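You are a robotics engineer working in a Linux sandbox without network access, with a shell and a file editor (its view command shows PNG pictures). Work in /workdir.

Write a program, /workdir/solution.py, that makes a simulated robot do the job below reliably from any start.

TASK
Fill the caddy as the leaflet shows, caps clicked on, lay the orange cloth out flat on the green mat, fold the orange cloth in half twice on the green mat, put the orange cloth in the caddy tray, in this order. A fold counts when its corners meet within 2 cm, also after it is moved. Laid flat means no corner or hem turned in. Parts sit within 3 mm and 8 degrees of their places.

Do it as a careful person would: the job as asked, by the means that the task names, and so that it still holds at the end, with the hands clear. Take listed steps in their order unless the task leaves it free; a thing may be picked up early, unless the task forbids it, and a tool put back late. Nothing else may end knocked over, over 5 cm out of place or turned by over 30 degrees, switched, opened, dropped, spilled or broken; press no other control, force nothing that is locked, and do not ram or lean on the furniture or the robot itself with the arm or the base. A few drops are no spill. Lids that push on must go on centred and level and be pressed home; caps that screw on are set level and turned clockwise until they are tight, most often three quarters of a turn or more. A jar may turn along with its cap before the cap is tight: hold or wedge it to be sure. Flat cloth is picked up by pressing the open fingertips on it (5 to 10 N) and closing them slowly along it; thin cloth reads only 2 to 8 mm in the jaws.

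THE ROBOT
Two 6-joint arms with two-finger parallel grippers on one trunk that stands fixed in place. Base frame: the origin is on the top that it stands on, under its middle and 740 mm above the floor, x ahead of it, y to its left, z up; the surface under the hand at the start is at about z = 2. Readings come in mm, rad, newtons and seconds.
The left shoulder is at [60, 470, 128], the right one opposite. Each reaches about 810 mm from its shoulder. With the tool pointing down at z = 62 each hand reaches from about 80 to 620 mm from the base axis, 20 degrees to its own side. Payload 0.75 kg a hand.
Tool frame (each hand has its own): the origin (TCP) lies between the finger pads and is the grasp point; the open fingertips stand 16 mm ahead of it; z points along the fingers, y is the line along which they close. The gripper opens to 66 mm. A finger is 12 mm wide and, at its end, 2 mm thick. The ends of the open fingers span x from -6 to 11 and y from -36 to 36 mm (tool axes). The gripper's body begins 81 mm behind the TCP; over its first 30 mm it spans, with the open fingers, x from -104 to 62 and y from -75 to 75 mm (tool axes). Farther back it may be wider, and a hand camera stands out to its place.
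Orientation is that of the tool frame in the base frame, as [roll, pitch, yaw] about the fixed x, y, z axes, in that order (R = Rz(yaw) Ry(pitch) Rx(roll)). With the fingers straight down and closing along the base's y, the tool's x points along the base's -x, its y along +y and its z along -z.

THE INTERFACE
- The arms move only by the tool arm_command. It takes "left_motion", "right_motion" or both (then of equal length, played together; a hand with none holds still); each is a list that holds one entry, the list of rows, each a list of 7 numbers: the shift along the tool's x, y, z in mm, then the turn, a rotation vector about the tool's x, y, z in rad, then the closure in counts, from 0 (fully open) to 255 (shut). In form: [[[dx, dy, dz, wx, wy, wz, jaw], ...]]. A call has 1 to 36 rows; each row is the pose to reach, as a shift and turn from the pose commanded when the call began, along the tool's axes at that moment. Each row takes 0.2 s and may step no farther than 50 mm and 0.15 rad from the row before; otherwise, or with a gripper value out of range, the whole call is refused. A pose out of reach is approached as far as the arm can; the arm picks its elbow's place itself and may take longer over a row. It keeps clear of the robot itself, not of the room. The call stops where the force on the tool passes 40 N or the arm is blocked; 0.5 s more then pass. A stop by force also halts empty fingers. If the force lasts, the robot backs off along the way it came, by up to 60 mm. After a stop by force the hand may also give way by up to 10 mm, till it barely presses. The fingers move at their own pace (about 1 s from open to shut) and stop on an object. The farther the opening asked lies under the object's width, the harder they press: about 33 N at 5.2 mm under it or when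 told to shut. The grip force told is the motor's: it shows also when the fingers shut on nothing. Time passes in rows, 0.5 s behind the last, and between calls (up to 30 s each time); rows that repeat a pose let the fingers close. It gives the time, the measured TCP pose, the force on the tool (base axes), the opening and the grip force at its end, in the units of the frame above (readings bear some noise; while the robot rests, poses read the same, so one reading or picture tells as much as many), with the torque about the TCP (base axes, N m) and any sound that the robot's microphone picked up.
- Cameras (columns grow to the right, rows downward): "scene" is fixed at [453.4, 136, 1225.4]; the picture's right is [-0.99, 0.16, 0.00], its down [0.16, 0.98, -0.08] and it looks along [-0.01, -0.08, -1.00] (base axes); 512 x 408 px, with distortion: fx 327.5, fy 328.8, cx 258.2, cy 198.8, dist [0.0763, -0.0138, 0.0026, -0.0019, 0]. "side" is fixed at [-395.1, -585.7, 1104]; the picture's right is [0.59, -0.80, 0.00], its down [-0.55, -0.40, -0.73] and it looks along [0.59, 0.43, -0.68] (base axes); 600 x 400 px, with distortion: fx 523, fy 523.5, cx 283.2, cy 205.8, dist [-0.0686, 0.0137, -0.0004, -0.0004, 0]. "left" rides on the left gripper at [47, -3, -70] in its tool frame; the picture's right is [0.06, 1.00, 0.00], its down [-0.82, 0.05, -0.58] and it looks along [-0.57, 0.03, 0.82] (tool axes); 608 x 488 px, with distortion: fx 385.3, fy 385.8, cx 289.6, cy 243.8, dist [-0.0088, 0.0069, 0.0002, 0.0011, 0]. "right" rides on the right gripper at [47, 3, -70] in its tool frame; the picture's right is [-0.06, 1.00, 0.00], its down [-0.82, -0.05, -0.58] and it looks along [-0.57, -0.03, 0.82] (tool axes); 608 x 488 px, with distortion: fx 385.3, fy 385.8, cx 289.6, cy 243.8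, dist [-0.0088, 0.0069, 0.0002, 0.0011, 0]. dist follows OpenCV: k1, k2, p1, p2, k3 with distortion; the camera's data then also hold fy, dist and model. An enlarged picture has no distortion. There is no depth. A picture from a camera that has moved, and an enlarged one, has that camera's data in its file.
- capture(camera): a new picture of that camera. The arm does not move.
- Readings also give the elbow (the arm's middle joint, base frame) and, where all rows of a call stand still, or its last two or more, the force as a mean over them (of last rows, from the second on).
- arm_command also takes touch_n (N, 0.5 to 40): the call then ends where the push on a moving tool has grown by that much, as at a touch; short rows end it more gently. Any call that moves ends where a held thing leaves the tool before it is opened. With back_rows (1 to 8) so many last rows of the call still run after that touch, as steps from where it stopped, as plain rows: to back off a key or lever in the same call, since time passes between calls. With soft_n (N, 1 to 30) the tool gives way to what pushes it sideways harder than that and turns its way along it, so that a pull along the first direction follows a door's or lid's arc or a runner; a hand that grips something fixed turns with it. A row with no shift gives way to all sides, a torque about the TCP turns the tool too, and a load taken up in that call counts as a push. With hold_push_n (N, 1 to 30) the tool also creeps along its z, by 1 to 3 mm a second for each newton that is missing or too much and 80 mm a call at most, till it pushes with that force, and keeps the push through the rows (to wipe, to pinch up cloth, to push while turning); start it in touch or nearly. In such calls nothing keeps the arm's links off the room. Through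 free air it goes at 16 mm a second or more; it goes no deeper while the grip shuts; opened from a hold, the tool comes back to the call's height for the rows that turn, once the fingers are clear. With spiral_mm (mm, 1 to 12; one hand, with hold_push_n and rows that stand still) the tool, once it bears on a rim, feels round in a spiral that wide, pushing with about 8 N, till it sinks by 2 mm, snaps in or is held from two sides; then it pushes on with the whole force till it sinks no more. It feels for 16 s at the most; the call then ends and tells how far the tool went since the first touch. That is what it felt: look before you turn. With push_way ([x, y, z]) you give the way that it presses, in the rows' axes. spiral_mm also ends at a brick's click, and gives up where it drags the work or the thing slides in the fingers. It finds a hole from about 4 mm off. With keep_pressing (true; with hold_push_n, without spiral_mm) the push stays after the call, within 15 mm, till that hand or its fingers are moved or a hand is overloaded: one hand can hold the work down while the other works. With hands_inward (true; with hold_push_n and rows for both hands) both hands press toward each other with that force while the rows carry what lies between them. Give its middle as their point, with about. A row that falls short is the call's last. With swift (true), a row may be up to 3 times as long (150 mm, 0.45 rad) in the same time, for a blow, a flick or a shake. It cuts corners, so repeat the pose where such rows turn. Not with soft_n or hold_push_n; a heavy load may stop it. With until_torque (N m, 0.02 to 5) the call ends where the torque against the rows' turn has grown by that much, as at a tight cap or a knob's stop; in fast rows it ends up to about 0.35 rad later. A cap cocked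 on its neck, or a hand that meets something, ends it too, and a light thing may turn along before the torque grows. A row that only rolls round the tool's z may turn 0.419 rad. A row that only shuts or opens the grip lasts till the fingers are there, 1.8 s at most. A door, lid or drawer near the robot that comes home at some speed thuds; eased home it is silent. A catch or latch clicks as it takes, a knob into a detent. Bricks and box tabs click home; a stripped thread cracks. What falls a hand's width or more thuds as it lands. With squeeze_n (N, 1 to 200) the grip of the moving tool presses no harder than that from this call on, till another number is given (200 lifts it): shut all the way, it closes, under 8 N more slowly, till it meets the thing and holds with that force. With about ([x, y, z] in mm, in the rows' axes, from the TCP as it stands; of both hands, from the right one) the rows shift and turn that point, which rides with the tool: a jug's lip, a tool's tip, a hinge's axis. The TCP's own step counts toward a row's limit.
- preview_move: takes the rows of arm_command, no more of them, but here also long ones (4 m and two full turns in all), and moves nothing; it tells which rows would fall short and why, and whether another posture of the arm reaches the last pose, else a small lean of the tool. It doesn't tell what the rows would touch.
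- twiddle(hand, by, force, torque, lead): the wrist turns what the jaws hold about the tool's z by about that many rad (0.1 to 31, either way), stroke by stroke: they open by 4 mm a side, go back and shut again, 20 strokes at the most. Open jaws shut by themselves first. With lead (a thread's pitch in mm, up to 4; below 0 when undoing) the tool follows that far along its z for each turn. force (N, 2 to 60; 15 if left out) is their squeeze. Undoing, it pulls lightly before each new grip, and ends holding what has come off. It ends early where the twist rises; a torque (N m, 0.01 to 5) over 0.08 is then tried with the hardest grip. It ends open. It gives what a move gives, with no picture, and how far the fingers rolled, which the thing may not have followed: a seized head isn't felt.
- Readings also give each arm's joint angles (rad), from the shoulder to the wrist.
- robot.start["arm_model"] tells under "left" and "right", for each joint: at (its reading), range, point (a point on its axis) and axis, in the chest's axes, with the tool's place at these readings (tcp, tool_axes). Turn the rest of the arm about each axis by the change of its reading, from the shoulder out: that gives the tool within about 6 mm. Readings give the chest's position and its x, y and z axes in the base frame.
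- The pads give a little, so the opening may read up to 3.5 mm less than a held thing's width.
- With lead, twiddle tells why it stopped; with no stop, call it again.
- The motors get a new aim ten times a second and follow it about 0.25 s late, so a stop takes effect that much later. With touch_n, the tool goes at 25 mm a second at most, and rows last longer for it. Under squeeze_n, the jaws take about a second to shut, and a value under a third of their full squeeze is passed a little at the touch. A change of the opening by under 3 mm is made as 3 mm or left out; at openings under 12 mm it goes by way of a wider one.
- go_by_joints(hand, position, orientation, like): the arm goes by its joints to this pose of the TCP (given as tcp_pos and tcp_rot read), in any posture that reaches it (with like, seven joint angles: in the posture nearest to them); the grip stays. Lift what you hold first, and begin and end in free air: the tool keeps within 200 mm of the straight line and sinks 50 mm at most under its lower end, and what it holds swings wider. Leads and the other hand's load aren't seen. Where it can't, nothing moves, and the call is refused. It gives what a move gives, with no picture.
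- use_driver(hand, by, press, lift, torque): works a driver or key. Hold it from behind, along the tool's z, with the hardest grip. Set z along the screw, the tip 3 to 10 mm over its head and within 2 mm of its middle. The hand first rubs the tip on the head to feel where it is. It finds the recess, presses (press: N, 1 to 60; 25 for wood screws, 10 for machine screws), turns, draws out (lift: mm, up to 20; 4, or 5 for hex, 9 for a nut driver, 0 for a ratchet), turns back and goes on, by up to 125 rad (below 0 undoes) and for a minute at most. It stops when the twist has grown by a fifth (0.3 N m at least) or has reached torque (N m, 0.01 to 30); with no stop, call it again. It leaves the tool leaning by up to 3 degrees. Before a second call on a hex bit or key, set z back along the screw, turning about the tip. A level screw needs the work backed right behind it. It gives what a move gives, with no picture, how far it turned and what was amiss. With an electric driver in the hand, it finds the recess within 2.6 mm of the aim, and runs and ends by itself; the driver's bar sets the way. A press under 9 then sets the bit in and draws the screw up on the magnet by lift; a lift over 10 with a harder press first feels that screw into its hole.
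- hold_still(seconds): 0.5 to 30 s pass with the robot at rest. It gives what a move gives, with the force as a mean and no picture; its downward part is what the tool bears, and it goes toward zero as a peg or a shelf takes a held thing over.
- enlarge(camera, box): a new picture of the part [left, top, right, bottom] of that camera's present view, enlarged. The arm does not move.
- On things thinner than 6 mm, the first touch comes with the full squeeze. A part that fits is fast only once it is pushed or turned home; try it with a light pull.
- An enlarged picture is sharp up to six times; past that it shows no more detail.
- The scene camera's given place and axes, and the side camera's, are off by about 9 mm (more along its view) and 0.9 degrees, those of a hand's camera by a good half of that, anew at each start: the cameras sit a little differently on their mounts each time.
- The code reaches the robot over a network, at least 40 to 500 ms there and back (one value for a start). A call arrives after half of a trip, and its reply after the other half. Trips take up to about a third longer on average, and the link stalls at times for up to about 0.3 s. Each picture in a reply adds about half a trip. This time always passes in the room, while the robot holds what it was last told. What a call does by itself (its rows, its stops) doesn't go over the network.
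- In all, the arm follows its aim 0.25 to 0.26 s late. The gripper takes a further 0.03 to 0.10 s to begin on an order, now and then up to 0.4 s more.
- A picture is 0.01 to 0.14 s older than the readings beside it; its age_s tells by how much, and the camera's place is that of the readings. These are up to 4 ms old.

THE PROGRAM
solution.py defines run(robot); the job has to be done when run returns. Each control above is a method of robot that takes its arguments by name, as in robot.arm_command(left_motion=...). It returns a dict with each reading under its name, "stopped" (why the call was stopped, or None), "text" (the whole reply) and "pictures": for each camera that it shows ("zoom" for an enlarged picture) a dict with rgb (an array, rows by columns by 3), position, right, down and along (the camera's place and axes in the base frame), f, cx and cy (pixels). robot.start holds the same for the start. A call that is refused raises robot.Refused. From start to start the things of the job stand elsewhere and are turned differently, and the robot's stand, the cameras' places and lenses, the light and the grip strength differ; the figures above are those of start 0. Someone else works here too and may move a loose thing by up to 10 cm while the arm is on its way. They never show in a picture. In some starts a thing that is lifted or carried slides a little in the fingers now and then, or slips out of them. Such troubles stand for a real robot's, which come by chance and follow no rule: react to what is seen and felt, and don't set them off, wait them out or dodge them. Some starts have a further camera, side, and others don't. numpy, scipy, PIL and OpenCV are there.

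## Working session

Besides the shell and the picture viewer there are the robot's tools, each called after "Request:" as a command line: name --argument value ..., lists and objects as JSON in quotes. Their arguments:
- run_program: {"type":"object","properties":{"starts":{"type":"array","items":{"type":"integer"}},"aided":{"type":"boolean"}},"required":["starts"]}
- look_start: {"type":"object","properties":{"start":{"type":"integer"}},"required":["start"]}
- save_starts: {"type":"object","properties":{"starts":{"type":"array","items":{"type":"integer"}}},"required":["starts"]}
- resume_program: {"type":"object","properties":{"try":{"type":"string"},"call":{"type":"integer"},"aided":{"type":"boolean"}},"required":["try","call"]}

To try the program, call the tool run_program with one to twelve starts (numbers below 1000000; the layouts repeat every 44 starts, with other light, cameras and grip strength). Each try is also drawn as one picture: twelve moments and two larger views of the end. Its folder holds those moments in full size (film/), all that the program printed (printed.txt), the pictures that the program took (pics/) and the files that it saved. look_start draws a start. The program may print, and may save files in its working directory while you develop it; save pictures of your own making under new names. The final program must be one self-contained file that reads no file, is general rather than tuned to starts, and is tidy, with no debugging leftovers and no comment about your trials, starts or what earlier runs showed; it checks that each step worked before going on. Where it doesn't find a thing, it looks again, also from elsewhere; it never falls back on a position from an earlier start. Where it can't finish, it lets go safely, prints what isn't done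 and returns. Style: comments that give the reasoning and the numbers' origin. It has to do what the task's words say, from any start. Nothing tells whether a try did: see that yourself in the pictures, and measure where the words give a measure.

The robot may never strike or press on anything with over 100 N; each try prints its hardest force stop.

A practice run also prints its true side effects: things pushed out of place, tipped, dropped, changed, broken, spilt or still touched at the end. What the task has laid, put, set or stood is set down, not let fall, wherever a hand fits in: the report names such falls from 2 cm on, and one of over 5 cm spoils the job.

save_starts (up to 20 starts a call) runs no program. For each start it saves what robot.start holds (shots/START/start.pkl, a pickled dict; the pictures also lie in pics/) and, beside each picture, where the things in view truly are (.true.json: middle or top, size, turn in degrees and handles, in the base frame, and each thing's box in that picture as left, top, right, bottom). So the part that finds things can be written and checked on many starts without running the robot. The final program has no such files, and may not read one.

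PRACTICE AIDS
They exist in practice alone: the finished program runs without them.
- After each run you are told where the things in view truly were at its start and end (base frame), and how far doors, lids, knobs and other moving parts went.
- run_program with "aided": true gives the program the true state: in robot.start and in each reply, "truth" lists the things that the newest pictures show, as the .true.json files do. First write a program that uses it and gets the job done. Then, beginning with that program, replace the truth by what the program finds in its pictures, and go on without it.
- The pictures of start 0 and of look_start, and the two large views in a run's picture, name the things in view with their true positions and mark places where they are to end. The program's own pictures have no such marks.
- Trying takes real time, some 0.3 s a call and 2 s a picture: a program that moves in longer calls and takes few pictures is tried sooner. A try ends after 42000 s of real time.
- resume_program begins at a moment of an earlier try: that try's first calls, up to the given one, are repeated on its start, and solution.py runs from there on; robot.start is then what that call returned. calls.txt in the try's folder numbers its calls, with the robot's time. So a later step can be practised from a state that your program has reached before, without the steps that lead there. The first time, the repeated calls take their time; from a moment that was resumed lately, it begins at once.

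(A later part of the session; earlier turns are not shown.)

```bash
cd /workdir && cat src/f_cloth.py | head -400
```

```text
# ---------------------------------------------------------------------------
# The cloth's outline on the table.
# ---------------------------------------------------------------------------

CLOTH_SIDE, CLOTH_TOP = 276.0, 3.0


def largest(mask):
    count, labels, stats, _ = cv2.connectedComponentsWithStats(mask.astype(np.uint8))
    return labels == 1 + np.argmax(stats[1:, cv2.CC_STAT_AREA]) if count > 1 else mask


def cloth_and_table(camera):
    """Where a picture shows the cloth, and where it shows the bare mat, table or caddy."""
    rgb = camera.rgb
    smooth = cv2.GaussianBlur(rgb.astype(np.float32), (0, 0), 0.7)
    cloth = grown(orange(rgb), 1) & (smooth[..., 0] > 1.12 * smooth[..., 1])
    cloth = binary_fill_holes(cv2.morphologyEx(cloth.astype(np.uint8), cv2.MORPH_OPEN, np.ones((2, 2))))
    # The glossy fingers mirror the table's blue.
    return cloth, grown(green(rgb) | blue(rgb), 2) & ~cloth & ~grown(robot_mask(rgb) | camera.fingers, 3)


class Vertex:
    """A point where the outline turns outward.

    A free corner of the cloth is sharp and square, with straight hems; where a fold or a crumple
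    makes the vertex, it seldom is all three.  `belief` tells from 0 to 1 how much it looks free.
    """

    def __init__(self, rim, place):
        nearest = np.argmin(length(rim - place))
        bend, middles, self.hems = min((self.sides(rim, nearest + k) for k in range(-8, 9, 2)), key=lambda s: s[0])
        steps = np.linalg.lstsq(self.hems.T * [1, -1], middles[1] - middles[0], rcond=None)[0]
        blunt = length(rim - middles[0] - steps[0] * self.hems[0]).min()
        skew = np.arcsin(np.clip(self.hems[0] @ self.hems[1], -1, 1))
        self.flaw = length([bend / 3, skew / 0.17, blunt / 3.5])
        self.place, self.belief = place, 1 / (1 + (self.flaw / 1.5) ** 4)
        self.outward = unit(place - rim[(nearest + np.arange(-40, 41)) % len(rim)].mean(0))

    def along_hem(self, side):
        """The way out along one hem: the one turned counter-clockwise from `outward` for side 1, the other for -1."""
        angle = max(side * wrap(bearing(-hem) - bearing(self.outward)) for hem in self.hems)
        return turn(Z * side * np.clip(angle, 0.5, 1.05)) @ self.outward

    @staticmethod
    def sides(rim, index):
        """Lines along the rim from 5 to 32 mm on either side, and how far the rim strays from them."""
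        points = rim[(index + np.outer([1, -1], np.arange(5, 32))) % len(rim)]
        middles, ways = points.mean(1), unit(points[:, 14:].mean(1) - points[:, :13].mean(1))
        return np.abs(np.cross(points - middles[:, None], ways[:, None])[..., 2]).max(1).sum(), middles, ways


class Outline:
    """The cloth's footprint, from pictures taken from several sides, in cells of 1 mm."""

    def __init__(self, cameras, around, half=330, z=CLOTH_TOP):
        self.cameras, self.origin = cameras, at_height(np.round(around) - half, z)
        size = (2 * half + 1,) * 2
        points = self.origin + np.stack([*np.indices(size), np.zeros(size)], -1)
        covered, bare = np.zeros((2, *size), bool)
        for camera in cameras:
            pixels = camera.project(points)
            for cells, mask in zip((covered, bare), cloth_and_table(camera)):
                cells |= sample(np.pad(mask, 1).astype(np.float32), pixels + 1) > 0.5
        # What stands high seems to lie farther off, so only what no picture shows bare is counted.
        self.mask = largest(covered & ~bare & (points[..., 0] < 620))
        self.area = self.mask.sum()
        self.found = self.area > 400
        if self.found:
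            self.middle = points[self.mask].mean(0)
            self.inside = distance_transform_edt(self.mask) - distance_transform_edt(~self.mask)
            contour = max(cv2.findContours(self.mask.astype(np.uint8), cv2.RETR_EXTERNAL, cv2.CHAIN_APPROX_NONE)[0], key=len)
            # So much of the rim has no bare table beside it: a finger or the picture's border cuts it.
            self.cut = self.world(contour[~grown(bare, 4)[contour[:, 0, 1], contour[:, 0, 0]]])
            rim = gaussian_filter1d(self.world(contour), 1.0, axis=0, mode="wrap")
            run = np.r_[0, np.cumsum(length(np.diff(rim, axis=0)))]
            self.rim = np.stack([np.interp(np.arange(run[-1]), run, rim[:, k]) for k in range(3)], -1)
            self.hull = self.world(cv2.approxPolyDP(cv2.convexHull(contour), 5.0, True))

    def world(self, contour):
        return self.origin + np.c_[contour[:, 0, ::-1], np.zeros(len(contour))]

    def vertices(self):
        return [Vertex(self.rim, place) for place in self.hull]

    def depth(self, points):
        """How far these points lie inside the footprint."""
        return sample(self.inside, (np.asarray(points) - self.origin)[..., 1::-1])

    def box(self, along):
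        """The smallest rectangle around the footprint: its axes, the first one nearest to `along`, and its size."""
        angle = np.radians(cv2.minAreaRect(self.rim[:, :2].astype(np.float32))[2])
        axes = turn(Z * (bearing(along) + wrap(4 * (angle - bearing(along))) / 4))
        return axes, np.ptp(self.rim @ axes[:, :2], axis=0)

    def corners(self, along):
        """The outermost points, seen along that way: far left, far right, near right, near left."""
        axes = self.box(along)[0]
        return np.array([self.farthest(axes @ way) for way in ([1, 1, 0], [1, -1, 0], [-1, -1, 0], [-1, 1, 0])])

    def farthest(self, way):
        return self.rim[np.argmax(self.rim @ way)]

    def edge(self, point, inward, within=30):
        """Where a line that comes in this way meets the cloth, near this point."""
        line = point + np.arange(-within, within, 0.5)[:, None] * inward
        inside = self.depth(line) > 0 if self.found else [True]
        if inside[0] or not np.any(inside):
            raise Setback("the cloth is not where it was")
        return line[np.argmax(inside)]

    def pinch_near(self, vertex, along, width, inset):
        """The spot nearest to a vertex where both fingertips, `width` apart, stand so far inside."""
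        offsets = np.stack([*np.indices((61, 61)) * 2.0 - 60, np.zeros((61, 61))], -1).reshape(-1, 3)
        feet = np.array([a * width / 2 * along + b * 5 * np.cross(Z, along) for a in (-1, 1) for b in (-1, 1)])
        shortfall = np.maximum(0, inset - self.depth(vertex + offsets[:, None] + feet)).mean(1)
        return vertex + offsets[np.argmin(length(offsets) + 8 * shortfall)]


# ---------------------------------------------------------------------------
# Hands on the cloth.  A spot is where a hand's fingertips are, with the tool's axes.
# ---------------------------------------------------------------------------

PINCH_WIDTH = 36.0
DRAG_LAG = 6.0  # how far a pressed hand trails its command
HELD = 0.7  # the jaws read 2 mm or more on cloth, and 0 on nothing
HAND = np.vstack([HAND_BODY, finger_points(PINCH_WIDTH)])
# The tray's three walls, the block with the wells, and the parts that stand in them, as boxes in the caddy's axes.
FILLED_CADDY = [((-131, -100, 0), (-127, 100, 24)), ((-131, -100, 0), (65, -96, 24)), ((-131, 96, 0), (65, 100, 24)),
                ((65, -100, 0), (131, 100, 24)), ((86, -82, 0), (106, 0, 84)), ((76, -6, 0), (116, 34, 51)), ((80, 52, 0), (112, 84, 99))]


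def tip_of(arm):
    return arm.pose[0] + arm.pose[1] @ TIP


def holds(arm):
    return arm.jaw == SHUT and arm.width > HELD


def yaw_along(way, near):
    """Of the two yaws at which the fingers close along this way, the one nearer to `near`."""
    return near + wrap(2 * (bearing(way) + np.pi / 2 - near)) / 2


def drawn_back(spot, distance):
    return tip_pose(spot[0] - distance * spot[1][:, 2], spot[1])


def apart(*poses):
    """Whether the two hands have room beside each other in these poses."""
    left, right = (place + HAND @ axes.T for place, axes in poses)
    return length(poses[0][0] - poses[1][0]) > 330 or cKDTree(left).query(right)[0].min() > 18


class ClothHands:
    def __init__(self, rig):
        self.rig, self.mat = rig, rig.mat
        # The cloth is laid out as near to the robot's middle line as the mat allows.
        self.spot = self.mat.world([-20, min(-55 - self.mat.place[1], 58), CLOTH_TOP])
        self.along, self.left_way = self.mat.axes[:, 0], self.mat.axes[:, 1]
        self.tried = []  # where the cloth was held in vain since it was last laid
        self.busy = False  # whether the hands may still be at the cloth

    def note(self, *a):
        pass

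    def gap(self, pose):
        """The room between a hand and the furniture, the caddy, and the parts that stand in its wells."""
        points = pose[0] + HAND @ pose[1].T
        own = self.rig.caddy.own(points)
        return min(room_gap(self.mat, points), *(box_gap(own, *box).min() for box in FILLED_CADDY))

    def hand_at(self, arm, tip, yaw, grounded=False, planning=False):
        """The pose with the fingertips at `tip`, leaning as little as reach and room ask; None if there is none.

        On the table the hand leans only about the line of its fingertips, so that both touch.
        Plans leave some reach in hand for what a closer look may change.
        """
        own = arm.heading(tip)
        for elbow, lean in itertools.product((0.72, 0.55)[:2 - planning], np.arange(0, 0.61 if grounded else 1.01, 0.05)):
            axes = tool_axes(yaw, lean * np.sign(np.cos(yaw - own))) if grounded else tool_axes(own, lean, own - yaw)
            if arm.reaches(tip_pose(tip, axes), elbow) and self.gap(tip_pose(tip, axes)) > (8 if elbow > 0.7 else 3):
                return tip_pose(tip, axes)
        return None

    def eased(self, arm, tip, axes):
        """The pose with the fingertips at `tip`, leant away from the shoulder where the reach asks for it."""
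        poses = [tip_pose(tip, turn(np.cross(level(arm.heading(tip)), Z) * lean) @ axes) for lean in np.arange(0, 0.71, 0.05)]
        return next((pose for pose in poses if arm.reaches(pose, 0.7)), poses[-1])

    def facing(self, arm, tip, axes):
        """A pose 100 mm from the spot, with that in the camera's view."""
        poses = [drawn_back((tip, turn(np.cross(level(arm.heading(tip)), Z) * lean) @ axes), 100) for lean in np.arange(0, 0.71, 0.05)]
        return next((pose for pose in poses if arm.reaches(pose, 0.7)), poses[-1])

    def look(self, around, distance=470, whole=True):
        """The cloth's outline, seen from above by the hands that are free.

        They turn and look again while fingers hide a part of it, or of its part around that place.
        """
        rig, cameras = self.rig, []
        arms = [arm for arm in rig.arms if not holds(arm)]
        for spin in (0, 0.7, -0.7):
            views = {}
            for arm in arms:
                poses = (rig.view_of(arm, around, 0, lean, spin, distance, 0.15) for lean in np.arange(0.0, 0.9, 0.1))
                views[arm] = next((pose for pose in poses if arm.reaches(pose, 0.6)), rig.home(arm))
            rig.swing(views, jaws={arm: 0 for arm in arms})
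            cameras += [rig.look(arm) for arm in arms]
            outline = Outline(cameras, around)
            if not outline.found or (whole | (length(outline.cut - around) < 90)).sum() < 8:
                break
        return outline

    def find(self, around):
        """Looks for the cloth there, and then all over the table."""
        for place in [around] + [self.mat.world([x, y, 0]) for x, y in ((0, -330), (0, 0), (-120, -200), (-50, 250))]:
            outline = self.look(place)
            if outline.found and length(outline.middle - place) > 120:
                outline = self.look(outline.middle)
            if outline.area > 6000:
                return outline
        raise Trouble("the cloth was not found")

    def hover(self, poses):
        """Brings these hands to their poses, and any other empty one out of their way."""
        rig = self.rig
        if len(poses) == 1:
            rig.swing({arm: poses.get(arm) or rig.home(arm) for arm in rig.arms if not holds(arm)})
            return
        # The hands turn while they are well apart, and then come in straight.
        wide = {}
        for arm, (place, axes) in poses.items():
            options = [(place + share * unit(rig.home(arm)[0] - place), axes) for share in (90, 60, 30)]
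            wide[arm] = next((pose for pose in options if arm.reaches(pose) and self.gap(pose) > 7), poses[arm])
        rig.swing({arm: rig.home(arm) for arm in rig.arms})
        rig.swing(wide)
        rig.move({arm: [pose] for arm, pose in poses.items()})

    def pressing(self, arms, force):
        """Options for a call that presses straight down.  Two hands can only press along their fingers."""
        return dict(hold_push_n=force, **({"push_way": (arms[0].aim[1].T @ -Z).tolist()} if len(arms) == 1 else {}))

    def touch(self, spots, width, force):
        """Sets the fingertips on the cloth, so far apart."""
        rig, arms = self.rig, list(spots)
        rig.move({arm: [tip_pose(tip + 30 * Z, axes)] for arm, (tip, axes) in spots.items()},
                 jaws={arm: jaw_for(width) for arm in arms})
        rig.settle(arms, 1.5, 2)
        rig.move({arm: [tip_pose(tip + 4 * Z, axes)] for arm, (tip, axes) in spots.items()}, speed=60, free=False)
        rig.stay({arm: arm.jaw for arm in arms}, rows=3, **self.pressing(arms, force))

    def slide(self, orders, force, lag=DRAG_LAG):
        """Each hand shifts along the table in step with its slowly working fingers; orders are (shift, jaw)."""
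        rows = {}
        for arm, (shift, jaw) in orders.items():
            before, arm.jaw = jaw_for(arm.width), jaw
            shares = (jaw_steps(arm, 6) - before) / (jaw - before) if abs(jaw - before) > 20 else np.linspace(0, 1, 7)[1:]
            ahead = lag * shift / max(length(shift), 1)
            rows[arm] = [tuple((place + ahead + share * shift, axes) for place, axes in (arm.reading, arm.aim)) for share in shares]
        self.rig.send(rows, gradually=True, **(self.pressing(list(orders), force) if force else {}))
        for arm in orders:
            arm.goal, arm.target = arm.q, None

    def pinch(self, spots, width):
        """Gathers a ridge between the pressed fingertips; returns the hands that missed."""
        self.touch(spots, width, 7)
        self.slide({arm: (0 * Z, SHUT) for arm in spots}, 7)
        self.note("pinch")
        return [arm for arm in spots if arm.width < HELD]

    def lift(self, arms, height):
        for arm in arms:
            arm.target = None
        self.rig.move({arm: [self.eased(arm, tip_of(arm) + height * Z, arm.pose[1])] for arm in arms}, speed=120, free=False)
        for arm in arms:
            self.rig.fix_aim(arm)

    def let_go(self):
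        """Leaves what the hands still hold of the cloth on the mat, and takes them away."""
        rig = self.rig
        last = next((arm for arm in rig.arms if holds(arm) and np.any(np.abs(self.mat.own(tip_of(arm))) > [*MAT_HALF, 40])), None)
        others = [arm for arm in rig.arms if arm is not last]
        rig.stay({arm: jaw_for(max(arm.width, 50)) for arm in others}, rows=2)
        rig.go_home(others)
        if last:
            # It comes down aslant, toward the hand's own side, so that the cloth doesn't pile up.
            rig.rise([last])
            rig.fix_aim(last)
            side = np.sign(last.shoulder[1]) * Y
            for place in (at_height(290 * X - 60 * side, 290), at_height(self.spot - 20 * X + 140 * side, 16)):
                rig.swing({last: self.eased(last, place, tool_axes(last.heading(place)))})
            self.tried.append(place)
            rig.stay({last: jaw_for(50)}, rows=2)
            rig.go_home([last])
        self.busy = False


# ---------------------------------------------------------------------------
# Laying the cloth out flat.
#
# A cloth that hangs from one corner has the opposite one lowest, and one that hangs from both has
# the other two lowest.  So the right hand trails the heap out by a corner, the left takes the far
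# one, and they lay the cloth down as a triangle.  The right hand changes over to its apex, and
# they lay it again from these two neighbours.  The last wrinkles are wiped out.
# ---------------------------------------------------------------------------

# The trail runs near the robot, where the right hand gets high enough and the left one reaches its far end.
TRAIL_START, TRAIL_END = np.array([230.0, 20.0, CLOTH_TOP]), np.array([230.0, -415.0, CLOTH_TOP])

NARROWEST = 185.0  # between upright hands, each 150 mm wide
CLEAN = 1.9  # a corner that lies flat has less flaw than this
FLATTEN_ROUNDS = 40


class Pinch:
    """One fingertip stays at `anchor`, and the other comes to it from `anchor + PINCH_WIDTH * out`."""

    def __init__(self, hands, arm, anchor, out, yaw, vertex):
        self.hands, self.arm, self.anchor, self.out, self.yaw, self.vertex = hands, arm, anchor, out, yaw, vertex
        self.beyond, self.planned_only = vertex.place - anchor, True

    def moved(self, anchor, angle=0.0):
        other = copy.copy(self)
        other.anchor, other.yaw = anchor, self.yaw + angle
        other.out, other.beyond = turn(Z * angle) @ self.out, turn(Z * angle) @ self.beyond
        return other

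    def open_pose(self, height=0.0, grounded=True):
        tip = self.anchor + self.out * PINCH_WIDTH / 2 + Z * height
        return self.hands.hand_at(self.arm, tip, self.yaw, grounded, self.planned_only)

    def pose(self, height=0.0, grounded=False):
        return self.hands.hand_at(self.arm, self.anchor + Z * height, self.yaw, grounded, self.planned_only)


def trail_turn(vertex):
    """The turn that has a vertex lead the trail, as far as the wrist allows."""
    return np.clip(wrap(bearing(-Y) - bearing(vertex.outward)), -1.6, 1.6)


def needed(pose):
    if not pose:
        raise Setback("a hand has no room there")
    return pose


class Flattening(ClothHands):
    def plan_pinch(self, arm, outline, vertex, out, angle=0.0):
        """A pinch that closes along `out`, which is along a hem: the cloth buckles most readily that way.

        Of the two yaws that do so, the hand takes the one that suits a later turn by `angle`.
        """
        own = arm.heading(vertex.place) - angle / 2
        for twist in (0, 0.2, -0.2, 0.4, -0.4):
            along = turn(Z * twist) @ out
            anchor = outline.pinch_near(vertex.place, along, PINCH_WIDTH, 7) - along * PINCH_WIDTH / 2
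            pinch = Pinch(self, arm, anchor, along, yaw_along(along, own), vertex)
            if pinch.open_pose(0) and pinch.open_pose(110, False) and pinch.pose(0, True) and pinch.pose(40):
                return pinch
        return None

    def take(self, outline, pinches, spare=0.0):
        """Each hand pinches up its vertex, after a look from close by; one that misses tries farther in.

        So much of the tip as `spare` says stays outside the fingers.
        """
        rig, cameras = self.rig, outline.cameras
        self.tried += [p.vertex.place for p in pinches]
        self.hover({p.arm: p.open_pose(110, False) for p in pinches})
        for inset in (7, 11, 16):
            spots = {}
            for p in pinches:
                close = Outline(cameras + [rig.picture(p.arm)], p.vertex.place, 110)
                near = close.rim[length(close.rim - p.vertex.place) < 48] if close.found else []
                if not len(near):
                    raise Setback("the cloth is not where it was")
                vertex = near[np.argmax(near @ p.vertex.outward)]
                middle = close.pinch_near(vertex - (spare and spare + PINCH_WIDTH / 2) * p.out, p.out, PINCH_WIDTH, inset)
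                p.anchor = middle - p.out * PINCH_WIDTH / 2
                p.beyond, p.planned_only = vertex - p.anchor, False
                spots[p.arm] = (middle, needed(p.open_pose())[1])
            self.touch(spots, PINCH_WIDTH, 6)
            self.slide({p.arm: (-PINCH_WIDTH / 2 * p.out, SHUT) for p in pinches}, 6)
            self.note("shut")
            pinches, cameras = [p for p in pinches if not holds(p.arm)], []
            if not pinches:
                return
            self.lift([p.arm for p in pinches], 35)
            rig.move({p.arm: [needed(p.open_pose(110, False))] for p in pinches}, jaws={p.arm: 0 for p in pinches})
        raise Setback("the pinch missed the cloth")

    def check_hold(self, pinches):
        if not all(holds(p.arm) for p in pinches):
            raise Setback("the cloth slipped out")

    def release(self, pinches, height=5):
```

```bash
cd /workdir && sed -n 400,700p src/f_cloth.py
```

```text
    def release(self, pinches, height=5):
        """Lets go just above the table: a tip that is turned under would be pressed into a lasting crease.

        The inner finger stays, and the outer one brushes the ridge outward.
        """
        self.rig.move({p.arm: [needed(p.pose(height))] for p in pinches}, speed=50, free=False)
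        self.slide({p.arm: (22 * p.out, jaw_for(44)) for p in pinches}, 0, 2)
        self.note("open")
        self.lift([p.arm for p in pinches], 120)

    def trail_path(self, pinch, angle, scale=1.0):
        """Up to where the cloth hangs free, and down to the right at a flat angle; `scale` is for a cloth that hangs short."""
        way = scale * (TRAIL_END - TRAIL_START)
        stages = [(pinch.anchor, 40, 0), (0.6 * pinch.anchor + 0.4 * TRAIL_START, 230, 0.3), (TRAIL_START - 60 * Y, 372 * scale, 1),
                  (TRAIL_START, 372 * scale, 1), (TRAIL_START + 0.3 * way, 300 * scale, 1), (TRAIL_START + 0.88 * way, 30, 1), (TRAIL_START + way, 24, 1)]
        path = [needed(pinch.moved(place, angle * share).pose(height)) for place, height, share in stages]
        return needed(pinch.arm.follows(path) and path), pinch.moved(TRAIL_START + way, angle)

    def take_first(self, outline):
        """The right hand pinches up the vertex that is most like a free corner and sticks out on its side."""
        def worth(vertex):
            offset = vertex.place - outline.middle
            return (vertex.belief + (length(offset) - offset[1] * (1 if outline.area < 0.3 * CLOTH_SIDE ** 2 else 0.4)) / 200
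                    - sum(length(vertex.place - place) < 25 for place in self.tried))

        for vertex, side in itertools.product(sorted(outline.vertices(), key=worth, reverse=True), (1, -1)):
            try:
                pinch = needed(self.plan_pinch(self.rig.right, outline, vertex, vertex.along_hem(side), trail_turn(vertex)))
                self.trail_path(pinch, trail_turn(vertex))
            except Setback:
                continue
            self.note("trail", outline, [vertex])
            # On the soft heap, a finger on the very tip would tuck that under for good.
            self.take(outline, [pinch], 16)
            return pinch
        self.fetch(outline)
        raise Setback("the cloth lay out of the right hand's reach")

    def fetch(self, outline):
        """Takes hold of the cloth anywhere, so that let_go() brings it to the mat."""
        for place in sorted(outline.rim[::25], key=lambda place: length(place - self.spot)):
            tip = outline.pinch_near(place, Y, 44, 12) + 14 * Z
            for arm in self.rig.arms:
                pose = self.hand_at(arm, tip, yaw_along(Y, arm.heading(tip)), True)
                if pose and outline.depth([tip])[0] > 10:
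                    self.hover({arm: self.eased(arm, tip + 110 * Z, pose[1])})
                    self.pinch({arm: (tip, pose[1])}, 44)
                    self.lift([arm], 90)
                    return
        raise Trouble("the cloth lies out of reach")

    def look_closely(self, place):
        outline = self.look(place, 340, False)
        if not outline.found:
            raise Setback("the cloth is not where it was")
        return outline

    def take_opposite(self, outline):
        """The right hand trails the cloth out and keeps hold; the left one pinches up the corner that came last."""
        rig = self.rig
        held = self.take_first(outline)
        angle, scale = trail_turn(held.vertex), 1.0
        for _ in range(3):
            path, held = self.trail_path(held, angle, scale)
            rig.move({held.arm: path[:4]}, speed=170, turning=0.9, rest=2, free=False)
            rig.move({held.arm: path[4:]}, speed=170, free=False)
            self.check_hold([held])
            outline = self.look_closely(held.anchor + 330 * scale * Y)
            vertex = Vertex(outline.rim, outline.farthest(Y))
            pinch = next(filter(None, (self.plan_pinch(rig.left, outline, vertex, vertex.along_hem(side), np.pi / 4) for side in (-1, 1))), None)
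            self.note("far %.1f/%.0f%s" % (vertex.flaw, length(vertex.place - held.anchor), "-" if not pinch else "S" if pinch.out[0] < 0 else "T"), outline, [vertex])
            if pinch:
                self.take(outline, [pinch])
                return pinch, held
            # A cloth that hung short has ended beyond the left hand's reach, so it is trailed again, less far.
            angle, scale = 0, np.clip((length(vertex.place - held.anchor) + 10) / 372, 0.65, scale - 0.05)
            rig.swing({rig.left: rig.home(rig.left)})
        raise Setback("the far corner is out of reach")

    def take_apex(self, held, other):
        """The right hand lets its end of the triangle go, and pinches up the apex, where the top layer is the longer one."""
        rig = self.rig
        self.release([other], 10)
        outline = self.look_closely((held.anchor + other.anchor) / 2 - 195 * self.along)
        # Where the two layers' corners both show, the top one has come to lie on the left.
        vertex = Vertex(outline.rim, outline.farthest(-self.along))
        vertex = max([vertex] + [v for v in outline.vertices() if v.flaw < 1.7 and (v.place - vertex.place) @ self.along < 30
                                 and 20 < length(v.place - vertex.place) < 90], key=lambda v: v.place @ self.left_way)
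        self.note("apex %.1f" % vertex.flaw, outline, [vertex])
        line = unit(held.anchor - vertex.place)
        pinch = needed(self.plan_pinch(rig.right, outline, vertex, vertex.along_hem(-1), wrap(bearing(self.left_way) - bearing(line))))
        # The left hand leans out of the way if it has to.
        poses = (tip_pose(tip_of(rig.left) + rise * Z, turn(np.cross(Z, line) * lean) @ rig.left.pose[1])
                 for rise in (0, 20, 40) for lean in (0, 0.25, 0.4, 0.55))
        rig.move({rig.left: [needed(next((pose for pose in poses if rig.left.reaches(pose) and self.gap(pose) > 3 and all(
            apart(pose, other) for other in (pinch.pose(0, True), pinch.open_pose(110, False)))), None))]}, free=False)
        self.take(outline, [pinch])
        return held, pinch

    def lay_paths(self, pinches, lead, span, scale=1.0):
        """Both hands' paths up to where the cloth hangs, out to `span`, and down to where it lies.

        The hands go the way `lead`, and the cloth follows them; `scale` is for a shorter one.
        """
        line, middle = pinches[0].anchor - pinches[1].anchor, (pinches[0].anchor + pinches[1].anchor) / 2
        angle = wrap(bearing(self.left_way) - bearing(line))
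        left, right = (turn(Z * angle) @ p.beyond for p in pinches)
        # The hands use all the room between the easel and the robot.  The left one keeps to its
        # place beside the caddy, however far the right one goes out.
        start = self.spot - 200 * lead + (CLOTH_SIDE / 2 - left @ self.left_way) * self.left_way
        gathered = max(0, (left + right) @ lead / 2)
        end, scale = start + (scale * 372 - gathered) * lead, min(scale, 1 - gathered / CLOTH_SIDE)

        def held(left, share, distance):
            places = left, left - distance * turn(Z * angle * share) @ unit(line)
            return [p.moved(place, angle * share) for p, place in zip(pinches, places)]

        stages, first = [], max(NARROWEST, length(line))
        for share in np.linspace(0, 1, 5):
            place = middle + (start - first / 2 * self.left_way - middle) * share + first / 2 * turn(Z * angle * share) @ unit(line)
            stages.append((held(place, share, first), min(305, 45 + 400 * share)))
        # The hem touches down with the hands at about 250 mm.  A flat descent there keeps it from turning under.
        stages += [(held(place, 1, span), height) for place, height in
                   ((start, 305), (start + 30 * scale * lead, 268 * scale), (start + 140 * scale * lead, 195 * scale), (end - 45 * lead, 30), (end, 24))]
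        poses = [[needed(p.pose(height)) for p in pair] for pair, height in stages]
        paths = dict(zip(self.rig.arms, map(list, zip(*poses))))
        if pinches[0].planned_only:
            needed(all(apart(*pair) for pair in poses) and all(arm.follows(path) for arm, path in paths.items()))
        return paths, stages[-1][0]

    def lay(self, pinches, lead, scale=1.0):
        """Hangs the cloth taut between the hands and lays it down.  Returns the pinches, still held just above the table."""
        rig = self.rig
        asked = max(NARROWEST, length(pinches[0].anchor - pinches[1].anchor))
        paths = self.lay_paths(pinches, lead, asked, scale)[0]
        rig.move({arm: path[:5] for arm, path in paths.items()}, speed=160, turning=0.8, rest=1, free=False)
        # The right hand steps outward until the hands no longer get apart: then the cloth is taut.
        span = first = length(tip_of(rig.left) - tip_of(rig.right))
        while asked < 322:
            asked += 15
            rig.move({rig.right: [self.lay_paths(pinches, lead, asked, scale)[0][rig.right][5]]}, free=False)
            before, span = span, length(tip_of(rig.left) - tip_of(rig.right))
            if span - before < 8:
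                break
        self.note("taut %.0f from %.0f asked %.0f F%.0f" % (span, first, asked, rig.right.force[1] - rig.left.force[1]))
        self.check_hold(pinches)
        paths, ends = self.lay_paths(pinches, lead, span + 2, scale)
        rig.move({arm: path[6:] for arm, path in paths.items()}, speed=140, free=False)
        self.note("laid")
        self.check_hold(pinches)
        self.tried = []
        return ends

    def open_up(self, outline):
        """Lays the cloth out, however it lies."""
        opposite = self.take_opposite(outline)
        neighbours = self.take_apex(*self.lay(opposite, self.along, 0.75))
        self.release(self.lay(neighbours, -self.along))

    def lay_again(self, outline):
        """Lays an open cloth anew from two clean neighbouring corners; False if the hands find no such pair."""
        offers = []
        for pair in itertools.permutations(outline.vertices(), 2):
            line = pair[0].place - pair[1].place
            angle, aside = wrap(bearing(self.left_way) - bearing(line)), np.cross(Z, unit(line))
            aside *= np.sign((pair[0].place - outline.middle) @ aside)
            # No cloth lies beyond the line between neighbours.
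            if (225 < length(line) < 290 and abs(angle) < 2.0 and max(v.flaw for v in pair) < 2.3 and sum(v.flaw for v in pair) < 3.3
                    and ((outline.rim - pair[0].place) @ aside).max() < 20
                    and not any(length(v.place - place) < 25 for v in pair for place in self.tried)):
                cost = pair[0].flaw + pair[1].flaw + abs(angle) / 2 + (CLOTH_SIDE - length(line)) / 20
                # A pinch along the hem between the hands tends to roll the side hem under, so it is the second choice.
                for hems in itertools.product((1, -1), repeat=2):
                    offers.append((cost + hems.count(-1), pair, np.sign(np.cross(line, aside)[2]) * np.array([1, -1]) * hems, angle, aside))
        for _, pair, sides, angle, aside in sorted(offers, key=lambda offer: offer[0]):
            pinches = [self.plan_pinch(arm, outline, vertex, vertex.along_hem(side), angle)
                       for arm, vertex, side in zip(self.rig.arms, pair, sides)]
            # The same face stays up.
            lead = self.along * np.sign(turn(Z * angle) @ aside @ self.along)
            try:
                needed(all(pinches) and all(apart(*poses) for poses in itertools.product(
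                    *((p.open_pose(), p.pose(0, True), p.open_pose(110, False)) for p in pinches))))
                self.lay_paths(pinches, lead, length(pinches[0].anchor - pinches[1].anchor))
            except Setback:
                continue
            self.note("pair 0", outline, pair)
            self.take(outline, pinches)
            self.release(self.lay(pinches, lead))
            return True
        return False

    def stroke(self, outline, sign, least):
        """Presses on both far corners (sign 1) or both near ones, and draws them to their places, or beyond.

        That straightens their hem and the sides, and unrolls what is turned under at the other end.
        """
        rig, out = self.rig, sign * self.along
        corners = outline.corners(X)[[0, 1] if sign > 0 else [3, 2]]
        shifts = self.spot + CLOTH_SIDE / 2 * out + (CLOTH_SIDE / 2 + 4) * np.outer([1, -1], self.left_way) - corners
        shifts += out * max(0, least - (shifts @ out).mean())
        # Cloth can only be drawn: what the hands have in common sideways must not outweigh the pull.
        common, pull = shifts.mean(0) @ self.left_way, (shifts @ out).mean()
        shifts -= (common - np.clip(common, -pull / 2, pull / 2)) * self.left_way
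        spots = {}
        for arm, corner, shift in zip(rig.arms, corners, shifts):
            options = []
            for spin in np.arange(-2.8, 2.81, 0.4):
                yaw = arm.heading(corner) + spin
                tip = outline.pinch_near(corner, level(yaw + np.pi / 2), 14, 8)
                poses = [self.hand_at(arm, tip + step, yaw, True) for step in (0 * Z, 1.2 * shift, 70 * Z)]
                if all(poses) and self.gap(tip_pose(tip, poses[1][1])) > 5:
                    options.append((max(pose[1][2, 2] for pose in poses) + 0.02 * abs(spin), tip, poses[1][1]))
            spots[arm] = min(needed(options), key=lambda option: option[0])[1:]
        self.hover({arm: self.eased(arm, tip + 80 * Z, axes) for arm, (tip, axes) in spots.items()})
        self.touch(spots, 14, 4)
        self.slide({arm: (shift, arm.jaw) for arm, shift in zip(rig.arms, shifts)}, 4)
        self.note("stroked %s" % shifts[:, :2].round().tolist())
        self.lift(rig.arms, 110)

    def flaws_when_laid(self, outline, shortest):
        """The corners' flaws, if they are in their places on the mat, with the whole cloth between them; else None."""
        corners = outline.corners(X)
        sides = length(corners - np.roll(corners, 1, 0))
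        flaws = np.array([Vertex(outline.rim, corner).flaw for corner in corners])
        off = np.abs(self.mat.own(corners) - self.mat.own(self.spot))[:, :2] - CLOTH_SIDE / 2
        self.note("square %.3f sides %s flaws %s off %.0f hidden %d" % (outline.area / CLOTH_SIDE ** 2, sides.round(), np.round(flaws, 1), np.abs(off).max(), len(outline.cut)))
        laid = (outline.area > 0.96 * CLOTH_SIDE ** 2 and sides.min() > shortest and np.abs(off).max() < 22
                and np.all(np.abs(self.mat.own(corners)[:, :2]) < MAT_HALF))
        return flaws if laid else None

    def flatten(self, around):
        """Returns the outline of the cloth, flat on the mat."""
        strokes = lays = blunt = sign = 0
        for _ in range(FLATTEN_ROUNDS):
            try:
                if self.busy:
                    self.let_go()
                outline = self.find(around)
                around = outline.middle
                # A low wrinkle that three strokes have left in a hem is put up with.
                flaws = self.flaws_when_laid(outline, CLOTH_SIDE - (9 if strokes < 3 else 16))
                if flaws is not None and flaws.max() < CLEAN:
                    return outline
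                flaws = self.flaws_when_laid(outline, CLOTH_SIDE - 22)
                if flaws is not None and (flaws >= CLEAN).sum() == 1:
                    blunt += 1
                    if blunt > 6:
                        print("The tip of one corner of the cloth stays turned in.")
                        return outline
                self.busy = True
                corners = outline.corners(X)
                sides = length(corners - np.roll(corners, 1, 0))
                if outline.area > 0.82 * CLOTH_SIDE ** 2 and sides[1::2].mean() > 243 and length(around - self.spot) < 75 and strokes < 4:
                    # The ends take turns, and the first is the one that has farther to go.  A hem
                    # that is turned under at the other end takes twice its width to unroll.
                    sign = -sign if strokes else np.sign((self.spot - around) @ self.along)
                    others = corners[[2, 3] if sign > 0 else [0, 1]]
                    strokes += 1
                    self.note("smooth", outline)
                    least = 36 if max(Vertex(outline.rim, c).flaw for c in others) > CLEAN else 8
                    self.stroke(outline, sign, np.clip(2 * (CLOTH_SIDE - 4 - sides[::2].mean()), least, 52))
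                else:
                    strokes, lays, around = 0, lays + 1, self.spot
                    if lays > 2 or not self.lay_again(outline):
                        lays = 0
                        self.open_up(outline)
                self.busy = False
            except Setback as setback:
                self.note("setback %s" % setback)
                self.busy = True
        raise Trouble("the cloth could not be laid flat")
```

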